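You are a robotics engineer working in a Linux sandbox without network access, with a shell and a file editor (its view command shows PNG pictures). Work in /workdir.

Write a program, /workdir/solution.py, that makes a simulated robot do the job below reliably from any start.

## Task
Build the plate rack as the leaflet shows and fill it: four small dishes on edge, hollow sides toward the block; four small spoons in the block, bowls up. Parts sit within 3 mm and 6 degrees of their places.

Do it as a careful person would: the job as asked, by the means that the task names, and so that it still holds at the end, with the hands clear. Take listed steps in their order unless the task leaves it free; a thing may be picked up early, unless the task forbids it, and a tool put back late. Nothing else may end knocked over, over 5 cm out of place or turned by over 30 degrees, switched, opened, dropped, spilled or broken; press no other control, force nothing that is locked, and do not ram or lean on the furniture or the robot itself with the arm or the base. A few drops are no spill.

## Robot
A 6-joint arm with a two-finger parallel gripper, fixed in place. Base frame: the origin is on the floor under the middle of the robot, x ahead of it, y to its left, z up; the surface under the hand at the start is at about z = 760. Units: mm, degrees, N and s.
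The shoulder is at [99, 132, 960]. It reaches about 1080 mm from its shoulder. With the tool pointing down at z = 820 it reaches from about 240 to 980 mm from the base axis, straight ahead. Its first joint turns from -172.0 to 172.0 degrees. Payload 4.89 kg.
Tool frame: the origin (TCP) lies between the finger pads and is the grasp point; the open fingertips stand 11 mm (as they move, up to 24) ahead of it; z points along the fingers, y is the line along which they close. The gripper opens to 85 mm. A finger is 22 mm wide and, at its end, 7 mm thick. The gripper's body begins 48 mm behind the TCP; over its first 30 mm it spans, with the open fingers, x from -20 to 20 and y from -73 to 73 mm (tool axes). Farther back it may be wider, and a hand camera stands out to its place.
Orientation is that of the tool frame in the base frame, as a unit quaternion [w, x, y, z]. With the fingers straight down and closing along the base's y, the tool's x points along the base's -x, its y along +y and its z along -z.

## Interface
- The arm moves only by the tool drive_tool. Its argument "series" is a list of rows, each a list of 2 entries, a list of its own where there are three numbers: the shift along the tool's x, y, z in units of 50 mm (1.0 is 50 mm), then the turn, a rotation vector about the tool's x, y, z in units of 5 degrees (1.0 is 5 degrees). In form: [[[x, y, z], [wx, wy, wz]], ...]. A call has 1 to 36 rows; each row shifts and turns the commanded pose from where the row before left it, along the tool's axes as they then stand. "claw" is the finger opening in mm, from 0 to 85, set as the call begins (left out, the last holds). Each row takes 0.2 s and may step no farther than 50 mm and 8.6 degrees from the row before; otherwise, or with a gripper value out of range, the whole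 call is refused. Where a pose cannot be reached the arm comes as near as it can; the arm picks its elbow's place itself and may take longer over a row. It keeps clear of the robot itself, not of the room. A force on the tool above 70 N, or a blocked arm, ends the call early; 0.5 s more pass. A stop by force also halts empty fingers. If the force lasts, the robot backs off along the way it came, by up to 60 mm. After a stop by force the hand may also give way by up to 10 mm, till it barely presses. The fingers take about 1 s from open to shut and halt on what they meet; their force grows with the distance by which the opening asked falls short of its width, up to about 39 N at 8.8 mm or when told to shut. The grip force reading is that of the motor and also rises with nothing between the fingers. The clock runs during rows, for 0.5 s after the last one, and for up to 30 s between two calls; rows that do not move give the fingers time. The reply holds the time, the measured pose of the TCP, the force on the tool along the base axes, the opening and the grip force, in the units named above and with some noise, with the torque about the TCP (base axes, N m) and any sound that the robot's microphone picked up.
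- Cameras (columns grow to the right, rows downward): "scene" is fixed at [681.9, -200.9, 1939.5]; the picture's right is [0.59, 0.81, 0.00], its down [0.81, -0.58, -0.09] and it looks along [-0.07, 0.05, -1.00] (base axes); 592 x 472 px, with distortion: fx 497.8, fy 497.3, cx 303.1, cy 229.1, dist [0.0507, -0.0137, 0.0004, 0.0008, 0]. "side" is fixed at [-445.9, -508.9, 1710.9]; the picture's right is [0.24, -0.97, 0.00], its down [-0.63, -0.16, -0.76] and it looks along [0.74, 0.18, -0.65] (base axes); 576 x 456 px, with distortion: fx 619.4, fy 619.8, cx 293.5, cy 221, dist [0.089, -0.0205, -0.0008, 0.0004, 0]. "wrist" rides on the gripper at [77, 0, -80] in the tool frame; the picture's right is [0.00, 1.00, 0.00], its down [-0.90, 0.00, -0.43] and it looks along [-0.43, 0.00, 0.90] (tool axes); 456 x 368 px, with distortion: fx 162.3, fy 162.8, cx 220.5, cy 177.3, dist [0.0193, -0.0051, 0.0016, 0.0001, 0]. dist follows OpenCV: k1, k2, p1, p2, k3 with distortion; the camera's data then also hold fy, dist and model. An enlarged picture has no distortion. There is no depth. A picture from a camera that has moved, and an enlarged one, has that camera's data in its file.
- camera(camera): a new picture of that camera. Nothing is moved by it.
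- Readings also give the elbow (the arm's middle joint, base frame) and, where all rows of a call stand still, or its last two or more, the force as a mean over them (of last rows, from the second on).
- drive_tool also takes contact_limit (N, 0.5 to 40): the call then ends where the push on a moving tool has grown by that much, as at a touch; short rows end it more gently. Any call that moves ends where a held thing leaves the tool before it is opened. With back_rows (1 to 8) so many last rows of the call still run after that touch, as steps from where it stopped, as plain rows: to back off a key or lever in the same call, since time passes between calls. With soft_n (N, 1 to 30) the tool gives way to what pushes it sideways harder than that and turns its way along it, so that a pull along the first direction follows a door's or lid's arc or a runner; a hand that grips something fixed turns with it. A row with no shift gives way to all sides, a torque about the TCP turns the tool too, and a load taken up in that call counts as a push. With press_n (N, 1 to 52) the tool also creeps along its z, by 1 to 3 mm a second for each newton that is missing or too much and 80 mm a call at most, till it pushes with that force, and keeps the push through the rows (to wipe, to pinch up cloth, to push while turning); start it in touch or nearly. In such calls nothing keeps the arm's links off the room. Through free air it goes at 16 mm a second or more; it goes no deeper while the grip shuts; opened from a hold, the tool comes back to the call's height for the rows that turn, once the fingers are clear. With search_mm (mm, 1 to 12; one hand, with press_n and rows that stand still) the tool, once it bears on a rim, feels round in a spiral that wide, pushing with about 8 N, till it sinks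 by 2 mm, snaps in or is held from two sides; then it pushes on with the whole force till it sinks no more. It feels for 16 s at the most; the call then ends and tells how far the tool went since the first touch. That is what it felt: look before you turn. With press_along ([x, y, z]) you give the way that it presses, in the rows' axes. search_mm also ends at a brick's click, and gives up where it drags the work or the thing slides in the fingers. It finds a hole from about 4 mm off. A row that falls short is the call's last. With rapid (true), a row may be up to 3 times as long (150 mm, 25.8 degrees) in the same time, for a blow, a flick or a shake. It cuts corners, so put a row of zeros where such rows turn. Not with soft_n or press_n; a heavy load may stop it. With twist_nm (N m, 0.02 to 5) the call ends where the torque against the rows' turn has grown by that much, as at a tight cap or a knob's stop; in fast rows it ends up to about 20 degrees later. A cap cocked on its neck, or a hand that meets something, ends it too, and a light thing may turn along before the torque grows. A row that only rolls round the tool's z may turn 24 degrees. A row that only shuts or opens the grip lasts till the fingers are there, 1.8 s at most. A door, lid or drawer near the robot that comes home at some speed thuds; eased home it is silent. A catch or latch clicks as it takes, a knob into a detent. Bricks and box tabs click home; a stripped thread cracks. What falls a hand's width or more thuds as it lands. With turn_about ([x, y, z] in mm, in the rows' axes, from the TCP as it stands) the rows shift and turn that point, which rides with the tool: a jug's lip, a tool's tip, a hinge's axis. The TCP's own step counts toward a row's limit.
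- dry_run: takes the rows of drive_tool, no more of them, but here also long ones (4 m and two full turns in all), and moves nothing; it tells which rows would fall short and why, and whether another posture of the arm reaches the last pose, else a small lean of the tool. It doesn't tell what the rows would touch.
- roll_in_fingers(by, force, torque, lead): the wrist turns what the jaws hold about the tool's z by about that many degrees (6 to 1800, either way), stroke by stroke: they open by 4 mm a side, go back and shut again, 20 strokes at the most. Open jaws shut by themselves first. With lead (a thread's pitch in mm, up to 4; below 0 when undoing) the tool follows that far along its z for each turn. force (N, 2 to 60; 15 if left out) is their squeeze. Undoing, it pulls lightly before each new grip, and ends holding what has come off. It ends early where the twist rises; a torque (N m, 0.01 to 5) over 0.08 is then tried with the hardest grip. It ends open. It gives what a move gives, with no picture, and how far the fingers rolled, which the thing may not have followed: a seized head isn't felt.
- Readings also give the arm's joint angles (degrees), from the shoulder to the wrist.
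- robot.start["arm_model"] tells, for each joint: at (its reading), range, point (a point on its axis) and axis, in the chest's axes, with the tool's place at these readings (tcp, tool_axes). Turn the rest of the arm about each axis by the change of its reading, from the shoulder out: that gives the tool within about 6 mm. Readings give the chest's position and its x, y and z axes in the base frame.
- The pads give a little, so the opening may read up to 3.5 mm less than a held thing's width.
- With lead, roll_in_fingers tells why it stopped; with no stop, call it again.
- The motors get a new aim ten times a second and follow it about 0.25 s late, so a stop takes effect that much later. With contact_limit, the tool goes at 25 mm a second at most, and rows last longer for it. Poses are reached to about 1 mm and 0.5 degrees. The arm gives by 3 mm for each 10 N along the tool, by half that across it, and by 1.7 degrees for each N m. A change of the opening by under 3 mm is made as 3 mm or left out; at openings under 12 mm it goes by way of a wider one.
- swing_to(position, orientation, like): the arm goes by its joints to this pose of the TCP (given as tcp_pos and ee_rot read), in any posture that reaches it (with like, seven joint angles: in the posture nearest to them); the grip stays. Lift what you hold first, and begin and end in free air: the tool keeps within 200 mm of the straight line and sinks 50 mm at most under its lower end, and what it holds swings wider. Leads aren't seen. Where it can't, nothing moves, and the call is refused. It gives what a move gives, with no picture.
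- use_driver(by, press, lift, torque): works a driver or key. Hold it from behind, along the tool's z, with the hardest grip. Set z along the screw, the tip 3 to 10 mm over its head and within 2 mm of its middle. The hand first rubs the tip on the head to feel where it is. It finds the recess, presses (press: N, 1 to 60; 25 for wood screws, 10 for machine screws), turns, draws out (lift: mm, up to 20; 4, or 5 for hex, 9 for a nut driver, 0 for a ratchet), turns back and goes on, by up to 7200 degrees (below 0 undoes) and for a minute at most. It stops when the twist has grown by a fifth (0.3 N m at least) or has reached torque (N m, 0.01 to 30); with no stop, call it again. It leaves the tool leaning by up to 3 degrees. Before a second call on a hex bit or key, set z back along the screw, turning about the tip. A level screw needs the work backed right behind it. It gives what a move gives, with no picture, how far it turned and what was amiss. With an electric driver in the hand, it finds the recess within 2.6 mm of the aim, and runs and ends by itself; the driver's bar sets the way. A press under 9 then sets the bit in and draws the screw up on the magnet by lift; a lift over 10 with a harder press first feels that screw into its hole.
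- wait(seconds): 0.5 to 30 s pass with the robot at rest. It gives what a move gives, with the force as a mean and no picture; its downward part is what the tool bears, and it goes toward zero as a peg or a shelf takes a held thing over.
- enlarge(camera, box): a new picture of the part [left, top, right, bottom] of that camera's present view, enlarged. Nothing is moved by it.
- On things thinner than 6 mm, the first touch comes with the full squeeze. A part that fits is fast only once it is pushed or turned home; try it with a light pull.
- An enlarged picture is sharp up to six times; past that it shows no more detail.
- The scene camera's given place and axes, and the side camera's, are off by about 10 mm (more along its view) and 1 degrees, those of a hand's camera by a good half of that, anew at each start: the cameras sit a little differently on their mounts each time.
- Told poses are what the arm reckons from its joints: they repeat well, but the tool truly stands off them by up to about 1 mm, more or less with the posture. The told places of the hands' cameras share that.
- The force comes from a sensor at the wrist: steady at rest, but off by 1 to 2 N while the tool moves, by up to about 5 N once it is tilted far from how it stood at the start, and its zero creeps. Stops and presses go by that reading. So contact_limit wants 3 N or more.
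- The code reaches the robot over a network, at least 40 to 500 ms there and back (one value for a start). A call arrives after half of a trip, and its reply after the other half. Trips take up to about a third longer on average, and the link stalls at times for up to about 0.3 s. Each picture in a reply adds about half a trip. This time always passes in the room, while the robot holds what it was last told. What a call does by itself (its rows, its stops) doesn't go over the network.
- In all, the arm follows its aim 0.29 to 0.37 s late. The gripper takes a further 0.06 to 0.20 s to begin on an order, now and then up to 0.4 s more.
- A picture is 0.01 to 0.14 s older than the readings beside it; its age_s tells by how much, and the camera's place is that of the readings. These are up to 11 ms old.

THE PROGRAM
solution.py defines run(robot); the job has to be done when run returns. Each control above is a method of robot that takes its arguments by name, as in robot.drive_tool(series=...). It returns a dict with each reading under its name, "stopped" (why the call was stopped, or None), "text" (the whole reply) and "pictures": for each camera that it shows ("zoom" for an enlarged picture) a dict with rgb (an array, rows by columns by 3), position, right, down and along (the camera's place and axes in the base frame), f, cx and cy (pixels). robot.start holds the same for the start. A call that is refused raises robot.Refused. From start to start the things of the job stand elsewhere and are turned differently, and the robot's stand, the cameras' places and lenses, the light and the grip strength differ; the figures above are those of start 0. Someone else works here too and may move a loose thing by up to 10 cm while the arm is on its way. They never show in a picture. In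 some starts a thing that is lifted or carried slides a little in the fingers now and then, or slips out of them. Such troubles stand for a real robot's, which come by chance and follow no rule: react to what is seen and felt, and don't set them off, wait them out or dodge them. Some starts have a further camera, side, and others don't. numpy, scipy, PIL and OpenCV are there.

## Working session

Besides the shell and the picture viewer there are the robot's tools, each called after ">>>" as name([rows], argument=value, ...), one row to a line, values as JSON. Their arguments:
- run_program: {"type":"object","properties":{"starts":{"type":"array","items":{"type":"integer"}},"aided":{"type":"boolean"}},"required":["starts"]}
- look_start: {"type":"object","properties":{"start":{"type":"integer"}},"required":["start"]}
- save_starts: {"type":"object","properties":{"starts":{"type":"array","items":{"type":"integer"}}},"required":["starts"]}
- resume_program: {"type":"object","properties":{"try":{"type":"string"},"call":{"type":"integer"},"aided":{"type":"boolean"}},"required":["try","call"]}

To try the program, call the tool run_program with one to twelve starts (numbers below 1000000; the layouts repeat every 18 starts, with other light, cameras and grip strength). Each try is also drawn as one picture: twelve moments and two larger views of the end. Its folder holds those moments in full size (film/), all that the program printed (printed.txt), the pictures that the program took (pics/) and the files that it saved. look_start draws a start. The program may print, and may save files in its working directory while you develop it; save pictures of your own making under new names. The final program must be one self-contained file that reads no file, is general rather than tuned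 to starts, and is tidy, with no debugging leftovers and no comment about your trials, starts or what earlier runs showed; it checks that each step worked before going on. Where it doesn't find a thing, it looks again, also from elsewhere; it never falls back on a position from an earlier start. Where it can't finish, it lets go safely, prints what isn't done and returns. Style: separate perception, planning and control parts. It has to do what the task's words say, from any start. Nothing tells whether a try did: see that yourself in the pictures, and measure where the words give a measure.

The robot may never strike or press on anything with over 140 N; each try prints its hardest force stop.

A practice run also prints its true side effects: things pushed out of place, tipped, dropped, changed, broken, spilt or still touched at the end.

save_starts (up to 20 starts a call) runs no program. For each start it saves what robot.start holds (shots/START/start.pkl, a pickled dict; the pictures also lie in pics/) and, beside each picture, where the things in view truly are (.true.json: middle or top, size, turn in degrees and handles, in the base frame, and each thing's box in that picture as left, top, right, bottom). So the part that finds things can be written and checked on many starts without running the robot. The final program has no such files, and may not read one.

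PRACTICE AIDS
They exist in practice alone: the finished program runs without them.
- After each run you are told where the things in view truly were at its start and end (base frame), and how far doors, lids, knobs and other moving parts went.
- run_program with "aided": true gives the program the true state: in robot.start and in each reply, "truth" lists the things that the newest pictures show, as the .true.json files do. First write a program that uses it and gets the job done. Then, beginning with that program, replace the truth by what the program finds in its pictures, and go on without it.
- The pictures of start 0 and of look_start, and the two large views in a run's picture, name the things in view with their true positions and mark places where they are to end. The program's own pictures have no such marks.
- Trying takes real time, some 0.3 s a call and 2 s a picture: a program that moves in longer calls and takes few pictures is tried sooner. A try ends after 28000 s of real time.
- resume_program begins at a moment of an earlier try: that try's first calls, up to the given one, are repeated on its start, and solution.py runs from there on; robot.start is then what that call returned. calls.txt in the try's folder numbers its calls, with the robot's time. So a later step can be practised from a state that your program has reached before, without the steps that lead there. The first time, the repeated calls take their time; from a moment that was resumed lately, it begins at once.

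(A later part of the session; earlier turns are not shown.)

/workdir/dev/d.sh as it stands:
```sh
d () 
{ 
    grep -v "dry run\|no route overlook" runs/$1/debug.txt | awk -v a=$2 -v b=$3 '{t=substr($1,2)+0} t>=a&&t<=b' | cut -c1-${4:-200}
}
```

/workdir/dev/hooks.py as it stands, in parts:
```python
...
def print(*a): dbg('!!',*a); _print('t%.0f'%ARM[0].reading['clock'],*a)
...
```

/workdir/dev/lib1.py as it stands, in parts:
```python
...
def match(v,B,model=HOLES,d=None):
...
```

```bash
cd /workdir; source dev/d.sh; d 041_start32 250 1000 170
```

```text
t268   review divider [35, 36] x---- 0.59 0.07 0.10 0.04 0.05
t268 == pick divider w 14.0 #1
t291   fit inspect divider [37, 38, 39, 40] q0.50 n280 [-1.  2.  0.] [-0.  0.  0.] [ 405. -445.  895.] tilt 3
t295 !! SLIDE made divider 10.8
t295 == take divider w 20.0  merit 17 direct z [ 0.    0.41 -0.91] at [ 0. -7. 16.]
t296   fit confirm divider [41] q0.58 n67 [ 0.51 -0.02  0.08] [-0.02 -0.06  0.16]
t307   creep True [ 0.05 -0.2   0.31] F [0.2, -2.1, -0.7]
t310 grip 0 [ 409.1 -441.   911.5] F [0.16, -1.68, -0.8] w 6.0 g 19.7  
t314   load [42] q0.70 [8.96 0.68 0.7 ] [1.67 0.93 0.08]
t314 == deliver divider w 6.0 
t321   fit fit_rack 192 [43] q0.66 n188 [0.34 0.06 0.  ] [0.   0.   0.01]
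t323   load [44] q0.50 [ 0.03 -0.    0.03] [-0.15 -0.27  0.01]
t328   creep False [-0.5   0.75  6.69] F [0.0, -2.5, -1.5]
t330   fit fit_rack 192 [45] q0.68 n188 [-0.16 -0.09  0.  ] [ 0.    0.   -0.01]
t332   load [46] q0.54 [10.45 -0.21 -2.93] [-1.87 -3.27 -0.06]
t335   creep True [-0.37 -0.27  0.1 ] F [0.1, -1.9, -0.4]
t340   creep False [-0.67 -0.37 14.4 ] F [-0.5, -2.0, -0.7]
t358   search [-0.4 -2.9 -3.5]
t361   fit fit_rack 192 [47] q0.63 n192 [-0.76  2.94  0.  ] [ 0.    0.   -1.13]
t362   load [48] q0.31 [-0.61 -0.19 -0.5 ] [-0.41  0.81 -0.1 ]
t366   creep False [-0.03 -0.04 -2.67] F [-0.2, -2.5, -1.7]
t374   creep False [ 0.07  0.36 11.23] F [-0.4, -2.1, -1.0]
t392   search [-0.1 -2.7 -3.5]
t393   fit load_stays 77 [49] q0.36 n55 [ 1.23 -0.19  0.02] [-0.8   1.58 -0.39]
t393 == release divider w 5.7 
t397 grip 14 [ 663.2 -214.5  917.7] F [0.1, -2.47, -0.84] w 14.0 g 0.0  
t400   fit fit_rack 176 [50] q0.71 n176 [-0.9   2.41  0.  ] [ 0.    0.   -0.97]
t482   review divider [51, 52, 53, 54, 55, 56] xx--- 0.54 0.11 0.10 0.05 0.06 0.56 0.11 0.09 0.15 0.03 0.51 0.10 0.14 0.07 0.05
t482 !! Divider: one is not in its place.
t482 == recover divider w 14.0 #2
t486 grip 24 [ 695.7 -140.3 1034. ] F [0.14, -4.06, -1.79] w 23.9 g 0.0  
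t518   fit fit_rack 192 [60] q0.58 n192 [-0.07  0.06  0.  ] [0.   0.   0.03]
t518   fit fit_rack 192 [61] q0.66 n192 [-0.02 -0.12  0.  ] [0.   0.   0.05]
t547   review divider [62, 63] x---- 0.56 0.11 0.11 0.05 0.06
t618   stock 10s dis 0.77(716,-36,785) blo 0.80(331,-322,827) dis 0.74(824,88,786) dis 0.72(842,-144,785) spo 0.74(237,-544,779) spo 0.74(282,-499,779) div 0.52(335,-512,
t618   truth (669,-205,841) tilt 22 (384,-465,833) tilt 3 (361,-488,833) tilt 3 (338,-510,833) tilt 3
t618 == pick divider w 84.8 #3
t646   fit inspect divider* [78, 79, 80, 81] q0.55 n316 [ 0.  0. -2.] [ 0. -1.  0.] [ 685. -188.  899.] tilt 22
t655 == take divider w 16.1  merit 4 direct z [ 0.    0.57 -0.82] at [ 0. -5.  7.]
t656   fit confirm divider [82] q0.53 n64 [ 0.64 -0.66 -0.6 ] [ 0.24 -0.04  0.09]
t668   creep True [-0.45 -0.66  0.12] F [0.2, -5.5, -2.3]
t670 grip 0 [ 688.8 -183.2  903.1] F [0.42, -5.99, -1.77] w 7.3 g 20.8  
t674   load [83] q0.32 [3.63 0.19 0.28] [ 0.69 -1.23  0.01]
t674 == deliver divider w 7.3 
t680   fit fit_rack 192 [84] q0.56 n192 [-0.22 -0.82  0.  ] [0.   0.   0.31]
t682   load [85] q0.34 [ 0.78 -0.02 -0.28] [0.4  0.27 0.01]
t686   creep True [-0.58 -0.16 -0.36] F [0.0, -3.7, -2.9]
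t695   creep False [ 0.02 -0.36 17.44] F [0.3, -3.8, -1.2]
t714   search [ 3.1 -0.4 -1.7]
t716   fit fit_rack 192 [86] q0.57 n189 [-0.1  -0.02  0.  ] [ 0.    0.   -0.01]
t718   load [87] q0.36 [0.32 0.09 0.1 ] [0.3  0.94 0.  ]
t721   creep False [-0.62 -1.09 -3.22] F [0.4, -3.2, -3.1]
t731   creep False [ 0.58  0.21 15.18] F [-0.1, -2.9, -1.5]
t749   search [ 0.8  0.8 -5.9]
t752   fit fit_rack 192 [88] q0.56 n192 [-0.2  -7.74  0.  ] [0.   0.   1.08]
t754   load [89] q0.44 [ 0.85 -0.07 -0.41] [ 0.42 -0.12  0.02]
t757   creep True [-0.1  -0.03 -0.3 ] F [0.0, -3.2, -3.4]
t767   creep False [-0.1   0.27 19.7 ] F [0.2, -3.0, -2.4]
t771   search [-0.5  1.  -6.9]
t774   fit fit_rack 192 [90] q0.53 n188 [0.06 0.25 0.  ] [0.   0.   0.01]
t776   load [91] q0.33 [-0.57 -0.51 -0.24] [-3.24  0.82  0.02]
t779   creep True [ 0.07 -0.3  -0.4 ] F [0.5, -3.2, -3.4]
t789   creep False [-0.23  0.7  12.8 ] F [0.8, -3.2, -3.6]
t811   search [ -1.   -0.4 -58.3]
t815   fit fit_rack 192 [92] q0.50 n179 [-0.16 -0.16  0.  ] [0.   0.   0.03]
t817   load [93] q0.25 [ 1.21 -0.01  0.16] [-0.59  0.89  0.02]
t817 !! Divider: the divider is not seen in the fingers.
t817 == recover divider w 7.3 #4
t853   fit fit_rack 192 [97] q0.55 n192 [-0.57  0.21  0.  ] [0.   0.   0.05]
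t853   fit fit_rack 192 [98] q0.60 n192 [-0.38 -0.2   0.  ] [0.   0.   0.07]
t853 == deliver divider w 6.8 
t860   fit fit_rack 192 [99] q0.53 n191 [ 0.03 -0.11  0.  ] [ 0.    0.   -0.01]
t862   load [100] q0.11 [-0.54 -0.02  0.05] [-0.28  0.32  0.  ]
t862 !! Divider: the divider is not seen in the fingers.
t862 == recover divider w 6.8 #5
t897   fit fit_rack 192 [104] q0.53 n192 [-0.55  0.    0.  ] [0.   0.   0.12]
t897   fit fit_rack 192 [105] q0.59 n192 [-0.35 -0.19  0.  ] [0.   0.   0.12]
t912   creep True [ 0.13 -1.23 -0.99] F [0.8, -5.3, -3.5]
t915 grip 14.8 [ 693.1 -187.6  902.4] F [0.44, -5.28, -2.02] w 15.1 g 0.4  
t998   review divider [106, 107, 108, 109, 110, 111] x---- 0.10 0.09 0.12 0.05 0.08 0.11 0.16 0.09 0.12 0.09 0.12 0.07 0.06 0.08 0.08
```

```bash
cd /workdir; python3 dev/tools.py 041_start32 1.3 41 42 44 46 48 49
```

```text
(no output)
```

View /workdir/pics/a.png

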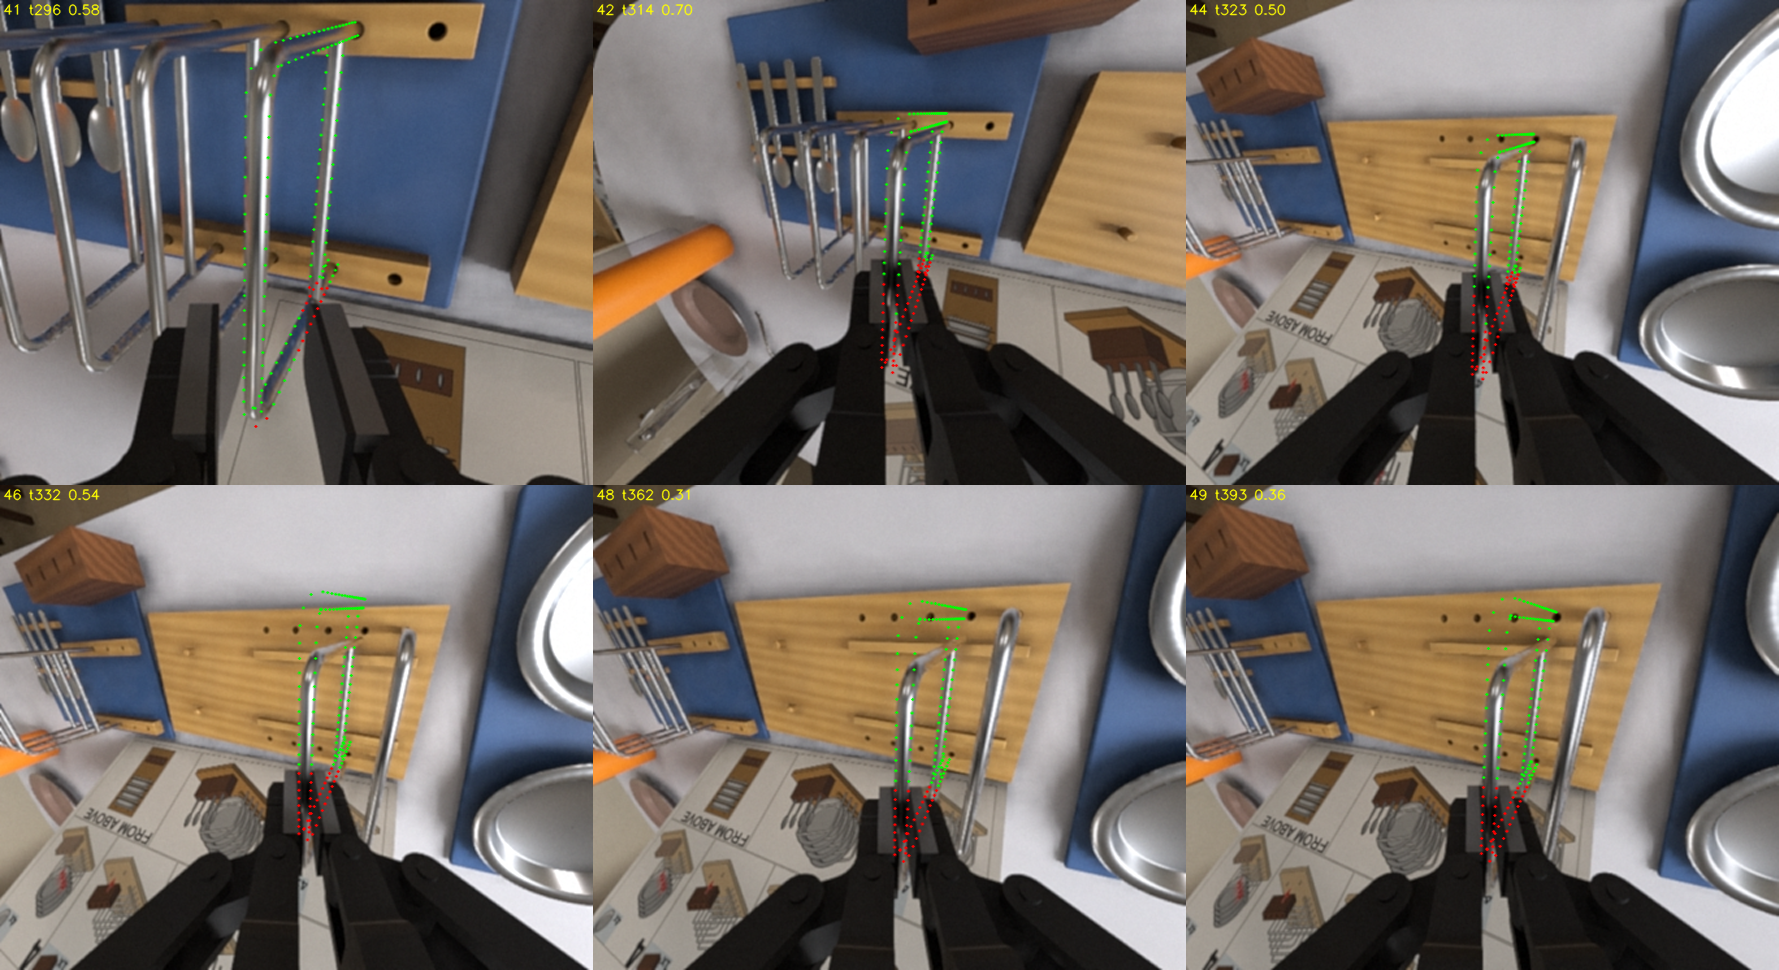

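```bash
cd /workdir; for r in runs/034_* runs/032_* runs/037_* runs/039_*; do python3 - $r <<'E'
import sys,re
kind=None
for l in open(sys.argv[1]+'/debug.txt'):
    m=re.match(r't\d+ == take (\w+)',l)
    if m: kind=m.group(1); tk=l.strip()
    if 'SLIDE' in l: kind=None
    m=re.match(r'(t\d+)\s+load \[(\d+)\] q([\d.]+) \[(.*?)\] \[(.*?)\]',l)
    if m:
        s=[float(x) for x in m.group(4).split()]; w=[float(x) for x in m.group(5).split()]
        if max(map(abs,s))>3: print(sys.argv[1][5:],kind,m.group(1),m.group(2),m.group(3),s,w)
E
done | head -70; cat dev/t51.py
```

```text
037_start41 divider t447 67 0.57 [3.08, -0.25, -0.61] [-1.03, -0.31, -0.1]
039_start22 divider t385 54 0.70 [0.2, 4.87, -11.48] [0.41, 0.22, -0.04]
039_start22 divider t575 78 0.68 [-0.16, 4.75, -10.96] [-0.28, 0.05, 0.0]
039_start22 block t657 88 0.85 [0.02, 0.35, -9.22] [0.06, -1.46, -0.08]
039_start22 spoon t1517 194 0.52 [-3.52, 0.24, -0.03] [-0.04, 9.6, -0.58]
039_start22 spoon t1526 196 0.75 [-8.07, -0.15, -0.03] [0.05, -12.0, -0.35]
039_start22 spoon t1599 203 0.86 [-5.83, 0.44, -0.04] [0.0, 0.08, -0.88]
039_start22 spoon t1680 212 0.72 [-5.67, 0.41, -0.05] [0.01, 4.05, -0.31]
039_start22 spoon t1965 247 0.48 [-4.31, 0.15, 0.09] [0.02, 13.04, 0.14]
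039_start22 spoon t2258 281 0.73 [6.83, 0.33, -1.31] [0.11, -19.65, -0.56]
039_start32 divider t1238 159 0.74 [-8.39, 2.53, 2.11] [14.92, 1.56, -0.18]
039_start32 divider t1273 161 0.67 [8.94, -4.1, 0.23] [-20.44, -0.54, -0.1]
039_start32 divider t1438 174 0.54 [0.73, 1.51, 4.23] [26.44, -0.68, -0.08]
039_start39 divider t530 88 0.51 [3.16, 0.02, -0.21] [0.07, -0.5, -0.0]
039_start39 block t775 124 0.92 [0.66, -0.13, -5.51] [-0.01, -0.99, 0.03]
039_start39 spoon t1251 166 0.71 [-4.46, 0.12, -0.03] [-0.01, 2.63, -0.33]
039_start39 spoon t1336 176 0.53 [-5.29, 0.04, -0.07] [0.01, 8.02, 0.28]
039_start39 spoon t1855 250 0.81 [-5.54, 0.11, -0.04] [-0.01, 0.3, -0.24]
039_start39 spoon t1946 259 0.68 [-6.66, 0.04, -0.05] [-0.03, 4.19, 0.38]
039_start43 block t734 94 0.87 [-0.33, -0.08, -8.09] [-0.02, 0.11, -0.04]
039_start43 spoon t1268 137 0.76 [-5.58, 0.01, -0.06] [0.02, 4.92, 0.09]
039_start43 spoon t1379 148 0.85 [-7.09, 0.02, -0.01] [0.0, 1.27, 0.06]
039_start43 spoon t1464 157 0.53 [-4.46, -0.13, -0.01] [0.01, 16.33, 0.01]
039_start43 spoon t1477 159 0.46 [-13.16, 0.86, 0.16] [-0.01, 0.92, -0.85]
039_start43 spoon t1499 161 0.46 [3.35, 0.09, -0.06] [-0.0, -2.22, -0.12]
039_start43 spoon t1597 173 0.61 [-3.75, -0.13, 0.05] [-0.03, -13.91, 0.4]
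039_start43 spoon t1690 180 0.77 [-6.44, 0.0, -0.02] [0.03, 5.0, -0.03]
import sys; sys.path.insert(0,'dev')
from tools import *
for run in sys.argv[1:]:
  for v in load(run):
    if v.caller=='check_load' and v.fits:
        n=len(v.fits[0][0]); kind=DIVIDER if n==len(WIRES) else BLOCK if n==len(BLOCK.outline) else SPOON if n==len(HELD_SPOON) else DISH
        where=v.fits[0][1]; out=[]
        for s in (0,4,8,12):
            dn=where[:3,0] if kind is SPOON else -where[:3,2]; g=shift(-s*dn)@where
            r=fit_held(v,kind,g,HANDLING[kind].play); p=apply(inverse(where)@v.tool,[0,0,18])
            out.append('%.2f(%4.1f)'%(r.quality,(apply(r.pose,p)-apply(where,p))@dn))
        print(run[-2:],v.index,kind.name[:3],'%.2f'%v.fits[0][2],*out)
```

```bash
cd /workdir; grep -h "load" runs/034_start4[4-7]/debug.txt | awk '{print}' | head -20; echo; for r in runs/034_* runs/032_*; do echo $r; grep -h "!!" $r/debug.txt; done
```

```text
t212   load [30] q0.66 [ 0.14 -0.15 -0.75] [ 0.21 -0.52 -0.12]
t220   load [32] q0.67 [ 0.18 -0.14 -0.44] [-0.01 -0.02 -0.05]
t234   fit load_stays 75 [33] q0.68 n48 [-0.13 -0.06  0.04] [ 0.13 -0.47 -0.3 ]
t300   load [42] q0.73 [ 0.93 -0.03 -0.36] [ 0.45  0.27 -0.03]
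t308   load [44] q0.58 [ 0.29 -0.15 -0.44] [ 0.21 -0.07 -0.03]
t320   fit load_stays 75 [45] q0.57 n40 [-0.34 -0.19 -0.05] [ 0.18 -0.75 -0.1 ]
t384   load [54] q0.72 [-0.02 -0.13 -0.45] [ 0.35  0.07 -0.03]
t392   load [56] q0.60 [ 0.02 -0.16 -0.37] [ 0.05 -0.55 -0.07]
t406   fit load_stays 75 [57] q0.58 n40 [-0.31 -0.07  0.02] [ 0.1  -0.98 -0.41]
t470   load [66] q0.72 [ 0.88 -0.09 -0.38] [ 0.39 -0.12 -0.01]
t478   load [68] q0.57 [ 0.03 -0.13 -0.32] [ 0.07 -0.55 -0.08]
t512   fit load_stays 75 [69] q0.55 n40 [-0.36  0.13  0.05] [ 1.04 -0.09 -0.29]
t576   load [78] q0.64 [ 0.14 -0.12 -0.49] [ 0.48 -0.11 -0.06]
t585   load [80] q0.61 [ 0.76 -0.09 -0.17] [-0.1  -0.42 -0.06]
t599   fit load_stays 76 [81] q0.52 n41 [ 0.13 -0.08  0.06] [-0.36 -1.17 -0.38]
t662   load [88] q0.89 [-0.64 -0.45 -0.34] [-0.04  0.37 -0.09]
t669   load [90] q0.81 [-0.28 -0.01  0.29] [0.01 0.46 0.01]
t678   fit load_stays 128 [91] q0.81 n58 [ 0.25 -0.04  0.03] [ 0.36 -0.02 -0.  ]
t756   load [98] q0.57 [0.01 0.03 0.24] [ 0.23  0.31 -0.32]
t766   load [100] q0.41 [0.02 0.05 0.05] [-0.03  0.01 -0.58]

runs/034_start44
runs/034_start45
t262 !! Divider: it is not in the fingers as it should be.
runs/034_start46
t628 !! Block: the fingers met something beside it.
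t888 !! Dish: it is not in the fingers as it should be.
t1062 !! Dish: it is not in the fingers as it should be.
t1352 !! Dish: one is not where it was seen.
t1504 !! Dish: one is not where it was seen.
t1711 !! Dish: one is not where it was seen.
t1972 !! Dish: one is not where it was seen.
t2464 !! Dish: none can be taken.
t2762 !! Dish: it is not in the fingers as it should be.
runs/034_start47
runs/034_start48
t1015 !! Dish: it is no longer where it was seen.
runs/034_start49
t1192 !! Dish: it met something on its way in.
t1236 !! Dish: it met something on its way in.
runs/034_start50
runs/034_start51
runs/032_start22
t235 !! DROP made at [ 698. -293.  952.]
t235 !! Divider: the arm was stopped: the held thing left the tool (made).
t412 !! Divider: no grasp takes it to its place.
t423 !! DROP made at [ 690. -227. 1094.]
t423 !! Divider: the arm was stopped: the held thing left the tool (made).
t603 !! Divider: no grasp takes it to its place.
t627 !! Not done, since a divider could not be set in. Not on the rack: 4 x divider, 1 x block, 4 x dish, 4 x spoon.
runs/032_start29
t257 !! DROP made at [ 491. -358.  935.]
t257 !! Divider: the arm was stopped: the held thing left the tool (made).
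t476 !! Divider: no grasp takes it to its place.
t486 !! DROP made at [ 578. -216.  966.]
t711 !! Divider: no grasp takes it to its place.
t945 !! Divider: no grasp takes it to its place.
t970 !! Not done, since a divider could not be set in. Not on the rack: 4 x divider, 1 x block, 4 x dish, 4 x spoon.
runs/032_start30
t247 !! DROP made at [ 325. -453.  938.]
t247 !! Divider: the arm was stopped: the held thing left the tool (made).
t452 !! Divider: the fingers met something beside it.
t584 !! Divider: it is no longer where it was seen.
t761 !! Divider: the base has moved.
t766 !! Not done, since a divider could not be set in. Not on the rack: 4 x divider, 1 x block, 4 x dish, 4 x spoon.
runs/032_start32
t241 !! DROP made at [ 489. -360.  955.]
t241 !! Divider: the arm was stopped: the held thing left the tool (made).
t480 !! Divider: no grasp takes it to its place.
t493 !! DROP made at [ 506. -339. 1106.]
t493 !! Divider: the arm was stopped: the held thing left the tool (made).
t684 !! Divider: the base has moved.
t690 !! Not done, since a divider could not be set in. Not on the rack: 4 x divider, 1 x block, 4 x dish, 4 x spoon.
runs/032_start34
t134 !! Not done, since the leaflet was not found. Not on the rack: 5 x divider, 1 x block, 4 x dish, 4 x spoon.
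runs/032_start35
t228 !! DROP made at [ 502. -337.  955.]
t228 !! Divider: the arm was stopped: the held thing left the tool (made).
t404 !! Divider: no grasp takes it to its place.
t482 !! Divider: no grasp takes it to its place.
t669 !! Divider: no grasp takes it to its place.
t690 !! Not done, since a divider could not be set in. Not on the rack: 4 x divider, 1 x block, 4 x dish, 4 x spoon.
runs/032_start36
t302 !! DROP made at [ 454. -394.  971.]
t302 !! Divider: the arm was stopped: the held thing left the tool (made).
t496 !! DROP made at [ 434. -412. 1033.]
t496 !! Divider: the arm was stopped: the held thing left the tool (made).
t786 !! Divider: it is no longer where it was seen.
t974 !! Divider: it is no longer where it was seen.
t1153 !! Divider: it is no longer where it was seen.
t1349 !! Divider: no way was found to carry it.
t1378 !! Not done, since a divider could not be set in. Not on the rack: 3 x divider, 1 x block, 4 x dish, 4 x spoon.
runs/032_start37
t305 !! DROP made at [ 490. -276.  954.]
t305 !! Divider: the arm was stopped: the held thing left the tool (made).
t982 !! DROP made at [777. 190. 919.]
t982 !! Dish: the arm was stopped: the held thing left the tool (made).
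t1320 !! DROP made at [ 329. -409.  938.]
t1320 !! Spoon: the arm was stopped: the held thing left the tool (made).
t1473 !! DROP made at [ 396. -268.  937.]
t1473 !! Spoon: the arm was stopped: the held thing left the tool (made).
t1645 !! Spoon: it is not in the fingers as it should be.
t1789 !! Spoon: the arm was stopped: stopped in row 7: the held thing left the tool; the commanded pose is now the measured one.
t1789 !! SKIP a spoon could not be set in
t2064 !! Spoon: none can be taken.
t2199 !! Spoon: it is no longer where it was seen.
```

```bash
cd /workdir; source dev/d.sh; d 039_start22 360 420 170; echo; d 041_start22 480 600 170
```

```text
t370   fit inspect divider [49, 50, 51, 52] q0.52 n280 [-1.  2.  2.] [-3.  0.  0.] [ 452. -538.  894.] tilt 4
t373 !! SLIDE made divider 11.9
t373 == take divider w 19.9  merit 18 direct z [ 0.    0.41 -0.91] at [ 0. -7. 17.]
t374   fit confirm divider [53] q0.64 n55 [ 0.02 -0.12 -0.2 ] [ 0.33 -0.24  0.02]
t379   creep True [-0.37 -0.08  0.6 ] F [0.6, 1.3, 1.5]
t381 grip 0 [ 455.9 -533.5  912.1] F [0.44, 1.02, 1.51] w 5.9 g 40.8  
t385   load [54] q0.70 [  0.2    4.87 -11.48] [ 0.41  0.22 -0.04]
t385 == deliver divider w 5.9 
t392   fit fit_rack 176 [55] q0.77 n164 [-0.26  0.02  0.  ] [0.   0.   0.01]
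t393   load [56] q0.63 [-0.12 -0.19 -0.48] [ 0.26 -0.69 -0.05]
t396   creep True [0.03 0.07 0.11] F [0.2, 0.9, 0.7]
t404   creep True [ 0.03 -0.13  1.41] F [0.5, 1.1, 1.5]
t405   fit load_stays 75 [57] q0.59 n43 [0.06 0.02 0.03] [-0.09 -0.57 -0.27]
t405 == release divider w 5.9 
t408 grip 14 [ 702.2 -286.6  909.8] F [0.51, 1.12, 1.47] w 14.0 g 0.0  
t411   fit fit_rack 160 [58] q0.80 n155 [-0.08 -0.07  0.  ] [ 0.    0.   -0.01]

t484   search [ 1.2  2.6 -1.3]
t486   fit fit_rack 176 [61] q0.77 n150 [-0.05 -2.25  0.  ] [ 0.    0.   -1.98]
t487   load [62] q0.57 [0.06 0.25 0.41] [ 0.79 -0.21  0.07]
t490   creep False [-0.94  0.58 -3.12] F [-1.4, 2.5, 0.8]
t498   creep False [ 0.36 -0.72  9.38] F [0.9, 0.4, 1.6]
t517   search [ 1.8 -2.8 -1.2]
t519   fit fit_rack 176 [63] q0.75 n152 [-0.57  5.41  0.  ] [0.   0.   0.42]
t520   load [64] q0.55 [-0.05 -0.32 -0.46] [-0.82 -0.64 -0.1 ]
t520 !! Divider: it does not go in.
t520 == recover divider w 5.5 #3
t550   fit fit_rack 176 [68] q0.63 n176 [-0.31  0.02  0.  ] [ 0.    0.   -0.06]
t550   fit fit_rack 176 [69] q0.71 n176 [-0.69 -0.14  0.  ] [ 0.    0.   -0.02]
t550 == deliver divider w 5.5 
t555   fit fit_rack 176 [70] q0.79 n164 [ 0.54 -0.54  0.  ] [ 0.    0.   -0.04]
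t556   load [71] q0.55 [-0.28  0.13  0.11] [ 0.46  0.02 -0.03]
t561   creep True [-1.04 -0.09 -0.13] F [-0.3, 0.9, 0.2]
t570   creep True [0.46 0.11 7.97] F [-0.2, 0.5, 1.0]
t571   fit load_stays 77 [72] q0.54 n43 [ 0.27  0.05 -0.  ] [-0.06 -0.86 -0.42]
t571 == release divider w 5.5 
t573 grip 14 [ 704.7 -296.7  904.8] F [-0.32, 0.79, 1.26] w 14.0 g 0.1  
t576   fit fit_rack 160 [73] q0.83 n153 [-0.22  0.55  0.  ] [ 0.    0.   -0.01]
```

```bash
cd /workdir; ls /tmp/src_v*/ -d; ls runs/039_start22; grep -n -A28 "^def fit_held" /tmp/src_v38/22_search.py; source dev/d.sh; d 041_start22 340 490 170
```

```text
/tmp/src_v27/
/tmp/src_v29/
/tmp/src_v30/
/tmp/src_v32/
/tmp/src_v38/
calls.txt
checkpoints.pkl
debug.txt
film
film.png
log.pkl
pics
printed.txt
solution.py
stuck.pkl
188:def fit_held(view, kind, where, play):
189-    """The pose of a thing in the fingers; if it is not near where it sat, it is sought further off."""
190-    pads = apply(inverse(where) @ view.tool, [[0, 0, fingertip(0) - 6]])
191-    about, play = where @ shift(kind.outline[cdist(pads, kind.outline[:, :3]).argmin(), :3]), np.array(play)
192-
193-    def attempt(slip, spread, reaches):
194-        guess = about @ nudge(slip) @ inverse(about) @ where
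195-        return fit([view], held_outline(kind, apply(inverse(guess), view.eye[:3, 3])), guess, spread, reaches, about=about)
196-
197-    best = attempt(np.zeros(6), play, (8, 3, 1.5))
198-    for turns, looseness, reaches in ((range(-16, 17, 4), 1, (8, 3, 1.5)), (range(-48, 49, 12), 3, (20, 8, 3, 1.5))):
199-        if best.quality < 0.45:
200-            slips = [np.eye(6)[axis] * degrees for axis in (3, 4, 5) if play[axis] > 1.5 for degrees in turns]
201-            other = max((attempt(slip, play * np.where(play > 0.6, looseness, 1), reaches) for slip in slips),
202-                        key=lambda result: result.quality * np.sqrt(min(result.shown / max(best.shown, 1), 1)))
203-            best = other if other.quality > best.quality + 0.1 else best
204-    return best
205-
206-
207-STANDING = {DIVIDER: 0.26, BLOCK: 0.35, DISH: 0.41, SPOON: 0.36}   # the least quality of a true fit on the rack
208-
209-
210-def fit_standing(views, place, base):
211-    """A part in its place on the rack, where it may lean a little; a dish leans back on a divider."""
212-    where, kind, spread = base @ place.pose, place.kind, (1.5, 1.5, 1.5, 2.5, 2.5, 2)
213-    foot = pose(base[:3, :3], [*where[:2, 3], base[2, 3] + place.sunk])
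214-    if kind is DISH:
215-        where, spread = where @ turn_at([-RIM, 0, 0], EY, 4), (1.5, 1.5, 1, 0, 1, 1)
216-    rows = above(base[2, 3] + (RIM if kind is DISH else place.sunk), where, kind.outline)
t347   review divider [47, 48] xx--- 0.59 0.56 0.15 0.11 0.04
t347 == pick divider w 14.0 #2
t368   fit inspect divider [49, 50, 51, 52] q0.54 n280 [-0.  2.  1.] [-1.  0. -0.] [ 452. -538.  894.] tilt 3
t371 !! SLIDE made divider 11.9
t371 == take divider w 19.9  merit 18 direct z [ 0.    0.41 -0.91] at [ 0. -7. 17.]
t372   fit confirm divider [53] q0.63 n55 [-0.07  0.01 -0.19] [ 0.36 -0.11 -0.06]
t377   creep True [ 0.22  0.13 -0.29] F [0.1, 1.1, 1.7]
t379 grip 0 [ 456.4 -533.3  911.1] F [0.13, 1.23, 1.4] w 5.9 g 41.1  
t383   load [54] q0.63 [ 1.12  0.2  -0.53] [ 2.08  0.55 -0.03]
t383 == deliver divider w 5.9 
t390   fit fit_rack 176 [55] q0.80 n163 [-0.31 -0.02  0.  ] [ 0.    0.   -0.04]
t391   load [56] q0.44 [ 0.36 -0.08 -0.34] [ 0.31 -0.21 -0.03]
t395   creep True [-0.29  0.18  0.44] F [-0.7, 2.1, -1.1]
t402   creep False [-0.09  0.38 12.84] F [0.0, 1.3, 0.9]
t420   search [ 0.3 -2.5 -1.4]
t422   fit fit_rack 176 [57] q0.74 n155 [-0.83  1.61  0.  ] [ 0.    0.   -0.81]
t423   load [58] q0.43 [-0.22 -0.27 -0.16] [-1.31 -0.1  -0.01]
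t426   creep False [-0.37 -0.13 -3.27] F [0.5, 1.1, -0.4]
t435   creep False [ 0.23  0.17 11.33] F [-1.2, 2.8, 2.0]
t453   search [ 0.8  3.5 -1.3]
t455   fit fit_rack 176 [59] q0.79 n152 [-0.24 -0.23  0.  ] [0.   0.   0.32]
t456   load [60] q0.50 [-0.18  0.14 -0.05] [ 0.95 -0.01 -0.1 ]
t459   creep False [ 0.3  -0.38 -3.23] F [-0.6, 1.9, 0.6]
t466   creep False [-0.1   0.22 10.37] F [0.2, 1.8, 0.9]
t484   search [ 1.2  2.6 -1.3]
t486   fit fit_rack 176 [61] q0.77 n150 [-0.05 -2.25  0.  ] [ 0.    0.   -1.98]
t487   load [62] q0.57 [0.06 0.25 0.41] [ 0.79 -0.21  0.07]
t490   creep False [-0.94  0.58 -3.12] F [-1.4, 2.5, 0.8]
```

```bash
cd /workdir; grep -n -A32 "^def fit_held" runs/039_start22/solution.py | head -45; python3 dev/tools.py 041_start22 1.3 53 54 56 58 62 72
```

```text
708:def fit_held(view, kind, where, play):
709-    """The pose of a thing in the fingers: near where it sat, or slid down; if neither fits, turned as well."""
710-    pads = apply(inverse(where) @ view.tool, [[0, 0, fingertip(0) - 6]])
711-    about, play = where @ shift(kind.outline[cdist(pads, kind.outline[:, :3]).argmin(), :3]), np.array(play)
712-
713-    def attempt(slip, spread=play, reaches=(8, 3, 1.5)):
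714-        guess = about @ nudge(slip) @ inverse(about) @ where
715-        return fit([view], held_outline(kind, apply(inverse(guess), view.eye[:3, 3])), guess, spread, reaches, about=about)
716-
717-    def improved(best, others):
718-        other = max(others, key=lambda result: result.quality * np.sqrt(min(result.shown / max(best.shown, 1), 1)))
719-        return other if other.quality > best.quality + 0.1 else best
720-
721-    down = np.r_[downhill(view.tool) @ about[:3, :3], 0, 0, 0] * (play > 0)
722-    best = improved(attempt(0 * down), [attempt(length * down) for length in (4, 8, 12)])
723-    for turns, looseness, reaches in ((range(-16, 17, 4), 1, (8, 3, 1.5)), (range(-48, 49, 12), 3, (20, 8, 3, 1.5))):
724-        if best.quality < 0.45:
725-            slips = [np.eye(6)[axis] * degrees for axis in (3, 4, 5) if play[axis] > 1.5 for degrees in turns]
726-            best = improved(best, [attempt(slip, play * np.where(play > 0.6, looseness, 1), reaches) for slip in slips])
727-    return best
728-
729-
730-STANDING = {DIVIDER: 0.26, BLOCK: 0.35, DISH: 0.41, SPOON: 0.33}   # the least quality of a true fit on the rack
731-
732-
733-def fit_standing(views, place, base):
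734-    """A part in its place on the rack, where it may lean a little; a dish leans back on a divider."""
735-    where, kind, spread = base @ place.pose, place.kind, (1.5, 1.5, 1.5, 2.5, 2.5, 2)
736-    foot = pose(base[:3, :3], [*where[:2, 3], base[2, 3] + place.sunk])
737-    if kind is DISH:
738-        where, spread = where @ turn_at([-RIM, 0, 0], EY, 4), (1.5, 1.5, 1, 0, 1, 1)
739-    rows = above(base[2, 3] + (RIM if kind is DISH else place.sunk), where, kind.outline)
740-    return fit(views, rows, where, spread, (9, 4, 1.5), about=foot)
--
2003:def fit_held(view,kind,where,play):
2004-    r=_fl(view,kind,where,play); E=inverse(where)@r.pose; p=apply(inverse(where)@view.tool,[0,0,18]); dbg('  load [%d] q%.2f'%(view.index,r.quality),apply(E,p)-p,rotation_vector(E))
2005-    view.fits[:]=[(held_outline(kind,apply(inverse(r.pose),view.eye[:3,3])),r.pose,r.quality)]; return r
2006-_search=Arm.search
2007-def search(self,*a): p=self.tool[:3,3]; _search(self,*a); dbg('  search',self.tool[:3,3]-p)
2008-Arm.search=search
2009-_print=print
2010-def print(*a): dbg('!!',*a); _print('t%.0f'%ARM[0].reading['clock'],*a)
2011-_stands=fit_standing; QS=[]
2012-def fit_standing(views,place,base):
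2013-    r=_stands(views,place,base); QS.append(r); return r
```

View /workdir/pics/a.png

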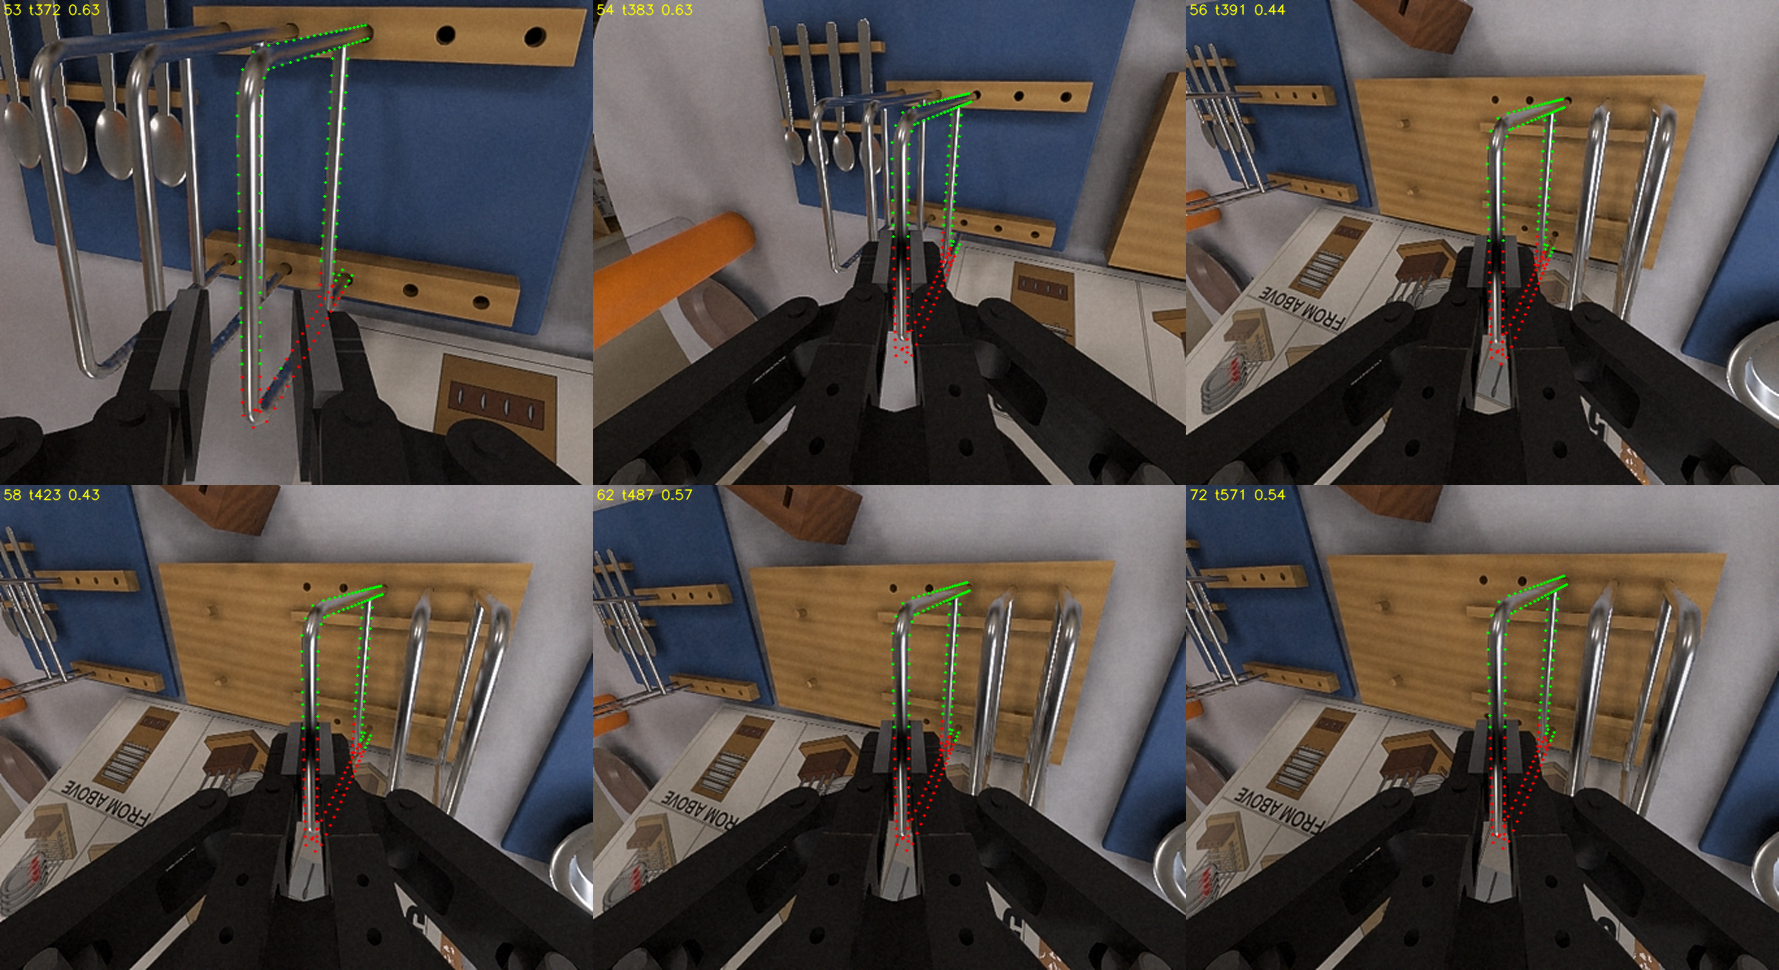

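```bash
cd /workdir; for r in runs/034_*; do echo $r; awk '/== take/{k=$4} k=="divider" && /creep|search|load \[/' $r/debug.txt | awk '/creep/{gsub(/[\[\]]/," "); printf "%s%.0f ", ($3=="True"?"T":"F"), $6} /search/{printf "S "} /load/{gsub(/[\[\]]/," "); if ($5*$5+$6*$6+$7*$7>4||$8*$8+$9*$9>2) printf "L(%s %.1f %.1f %.1f r %.1f %.1f) ",$4,$5,$6,$7,$8,$9}'; echo; done
```

```text
runs/034_start44
T-0 T-1 T2 T0 T0 T2 T1 T1 T2 T0 T1 F16 S T-0 T-0 T3 
runs/034_start45
T1 T-0 T2 T1 T1 T1 T3 T0 T-0 T3 T1 T1 T3 T1 T-0 T3 
runs/034_start46
T0 T1 T2 T1 T1 T2 T1 T2 T3 T0 T0 T2 T0 T1 T3 
runs/034_start47
T1 T0 T1 T1 T0 T1 T0 T-0 T2 T1 T1 T1 T1 T0 F16 S 
runs/034_start48
T0 T0 T2 T1 T1 T2 T0 L(q0.63 0.7 0.8 0.5 r 4.1 -0.3) T0 T4 T1 T-0 T2 T1 L(q0.73 0.5 -0.5 -0.5 r -1.4 -0.5) T0 T3 
runs/034_start49
T0 T0 F16 S T0 T1 T2 T1 T0 T2 T0 T1 T3 T0 T-0 T3 
runs/034_start50
T0 T1 T1 T1 T1 F17 S T0 T0 T2 T1 T-0 F15 S T1 T1 T2 
runs/034_start51
T0 T0 T2 T0 T-0 T3 T0 T0 T3 T1 T-0 T3 T1 T-0 T2 
```

```bash
cd /workdir; python3 dev/tools.py 041_start32 1.3 78 82 83 85 91 93
```

```text
(no output)
```

View /workdir/pics/a.png

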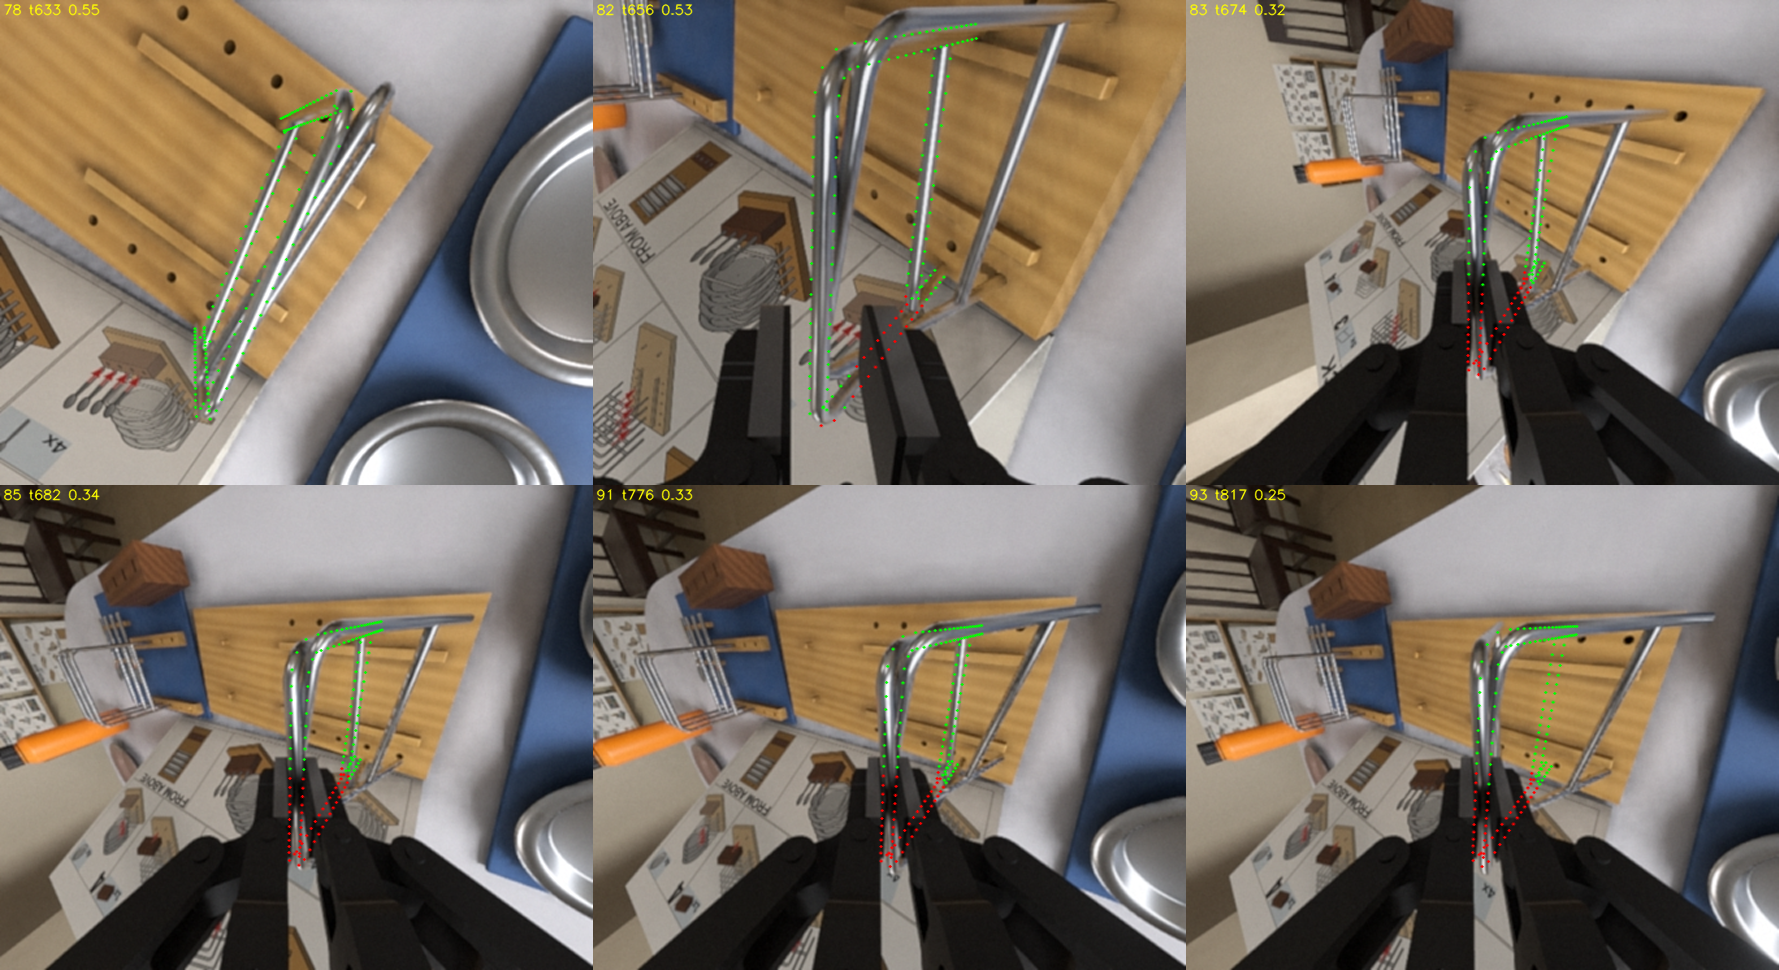

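```bash
cd /workdir; for k in divider block dish spoon; do echo $k; cat runs/*/debug.txt | awk -v K=$k '/== take/{k=$4} k==K && /== (deliver|lay_down|release)/{for(i=1;i<=NF;i++) if($i=="w") print $(i+1)}' | sort -n | uniq -c | awk '{printf "%s:%s ",$2,$1}'; echo; done
```

```text
divider
5.4:4 5.5:97 5.6:75 5.7:49 5.8:47 5.9:16 6.0:20 6.1:15 6.8:1 7.3:1 
block
39.9:6 40.0:29 40.2:7 
dish
1.9:40 2.0:74 2.1:23 2.2:16 
spoon
9.7:3 9.9:3 10.1:17 10.2:13 10.3:53 10.4:38 10.5:19 10.6:10 10.8:2 10.9:7 
```

```bash
cd /workdir; source dev/d.sh; d 041_start40 1380 2050 260
```

```text
t1390   creep True [0.01 0.3  6.58] F [0.5, 0.3, -0.9]
t1390 == release dish w 1.9 
t1392 grip 12.5 [ 684.5 -308.4  937.3] F [0.42, 0.13, -0.11] w 12.8 g 0.0  
t1429   review dish [139, 140] xx-- 0.51 0.48 0.20 0.23
t1429 == pick dish w 12.8 #10
t1454   fit inspect dish [141, 142] q0.75 n180 [-1. -0.  2.] [2. 1. 0.] [926.  19. 788.] tilt 1
t1464 == take dish w 16.1  merit 17 direct z [ 0.08 -0.74 -0.67] at [-8. 77. 11.]
t1465   fit confirm dish [143] q0.94 n74 [ 0.01  1.65 -0.51] [-0.89  0.24 -0.  ]
t1474   creep True [0.37 0.42 0.05] F [2.6, -0.2, 1.9]
t1482 grip 7.5 [918.2  96.1 799.3] F [2.36, -0.62, 2.08] w 10.8 g 6.4  
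t1484 grip 0 [918.1  96.2 799.9] F [2.28, -0.8, 3.14] w 10.3 g 18.8  
t1490   load [144] q0.71 [-0.03 -0.05  0.13] [0.07 0.13 0.74]
t1490 == deliver dish w 1.9 
t1500   stop {} [ 710.7 -283.1 1071.2] F [0.7, 0.1, -0.4] w 0.0 g 17.9 stopped in row 35: the held thing left the tool; t 
t1500 !! Dish: the arm was stopped: stopped in row 35: the held thing left the tool; the commanded pose is now the measured one.
t1500 == recover dish w 0.0 #11
t1531   fit fit_rack 256 [148] q0.57 n256 [-0.18 -0.1   0.  ] [ 0.  0. -0.]
t1531   fit fit_rack 256 [149] q0.54 n256 [-1.04  0.15  0.  ] [0.   0.   0.01]
t1565   review dish [150, 151] xx-- 0.53 0.52 0.54 0.20
t1646   stock 9s dis* 1.00(708,-285,850) spo 0.76(331,-593,779) spo 0.76(308,-616,779) spo 0.75(354,-571,779) spo 0.71(286,-638,780) dis 0.59(1088,-75,784) dis* 0.70(508,-575,820)
t1646   truth (713,-280,849) tilt 83 (1085,-74,777) tilt 0
t1646 == pick dish w 85.2 #12
t1678   fit inspect dish* [166, 167, 168, 169] q0.38 n353 [ 0. -1.  1.] [-1.  1. -0.] [ 709. -286.  851.] tilt 84
t1704   fit inspect dish* [170, 171, 172, 173] q0.35 n347 [-6. -5. -3.] [ 0. -4.  0.] [ 503. -576.  826.] tilt 81
t1704 !! Dish: one is not where it was seen.
t1704 == recover dish w 19.6 #13
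t1709 grip 29.6 [ 445.7 -536.1  943.9] F [1.18, -0.64, -0.19] w 29.5 g 0.1  
t1747   fit fit_rack 256 [177] q0.54 n256 [-0.45 -0.21  0.  ] [0.   0.   0.01]
t1747   fit fit_rack 256 [178] q0.59 n256 [-0.28  0.02  0.  ] [ 0.    0.   -0.05]
t1781   review dish [179, 180] xx-- 0.56 0.52 0.52 0.22
t1861   stock 8s spo 0.77(354,-570,780) spo 0.76(331,-593,780) spo 0.75(308,-616,779) spo 0.71(286,-638,780) dis 0.57(1088,-77,780) dis* 0.70(496,-587,819) dis* 0.64(421,-675,827)
t1861   truth (713,-280,849) tilt 83 (670,-318,850) tilt 86 (1085,-74,777) tilt 0
t1861 == pick dish w 85.2 #14
t1895   fit inspect dish* [195, 196, 197, 198] q0.28 n346 [-28.  -5.  -4.] [-0. -3. -0.] [ 488. -587.  847.] tilt 81
t1917   fit inspect dish* [199, 200, 201, 202] q0.33 n348 [-4. -1. -6.] [-0. -5.  0.] [ 416. -671.  831.] tilt 80
t1917 !! Dish: one is not where it was seen.
t1917 == recover dish w 19.9 #15
t1923 grip 29.9 [ 329.7 -649.8  937.4] F [1.65, 0.07, -0.16] w 30.0 g 0.0  
t1961   fit fit_rack 256 [206] q0.54 n256 [-0.32 -0.56  0.  ] [ 0.    0.   -0.01]
t1961   fit fit_rack 256 [207] q0.59 n256 [-0.05 -0.29  0.  ] [ 0.    0.   -0.02]
t1994   review dish [208, 209] xx-- 0.54 0.49 0.52 0.22
```

```bash
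cd /workdir; python3 dev/tools.py 041_start40 1.0 150 151 166 167 168 169 170 171
```

```text
(no output)
```

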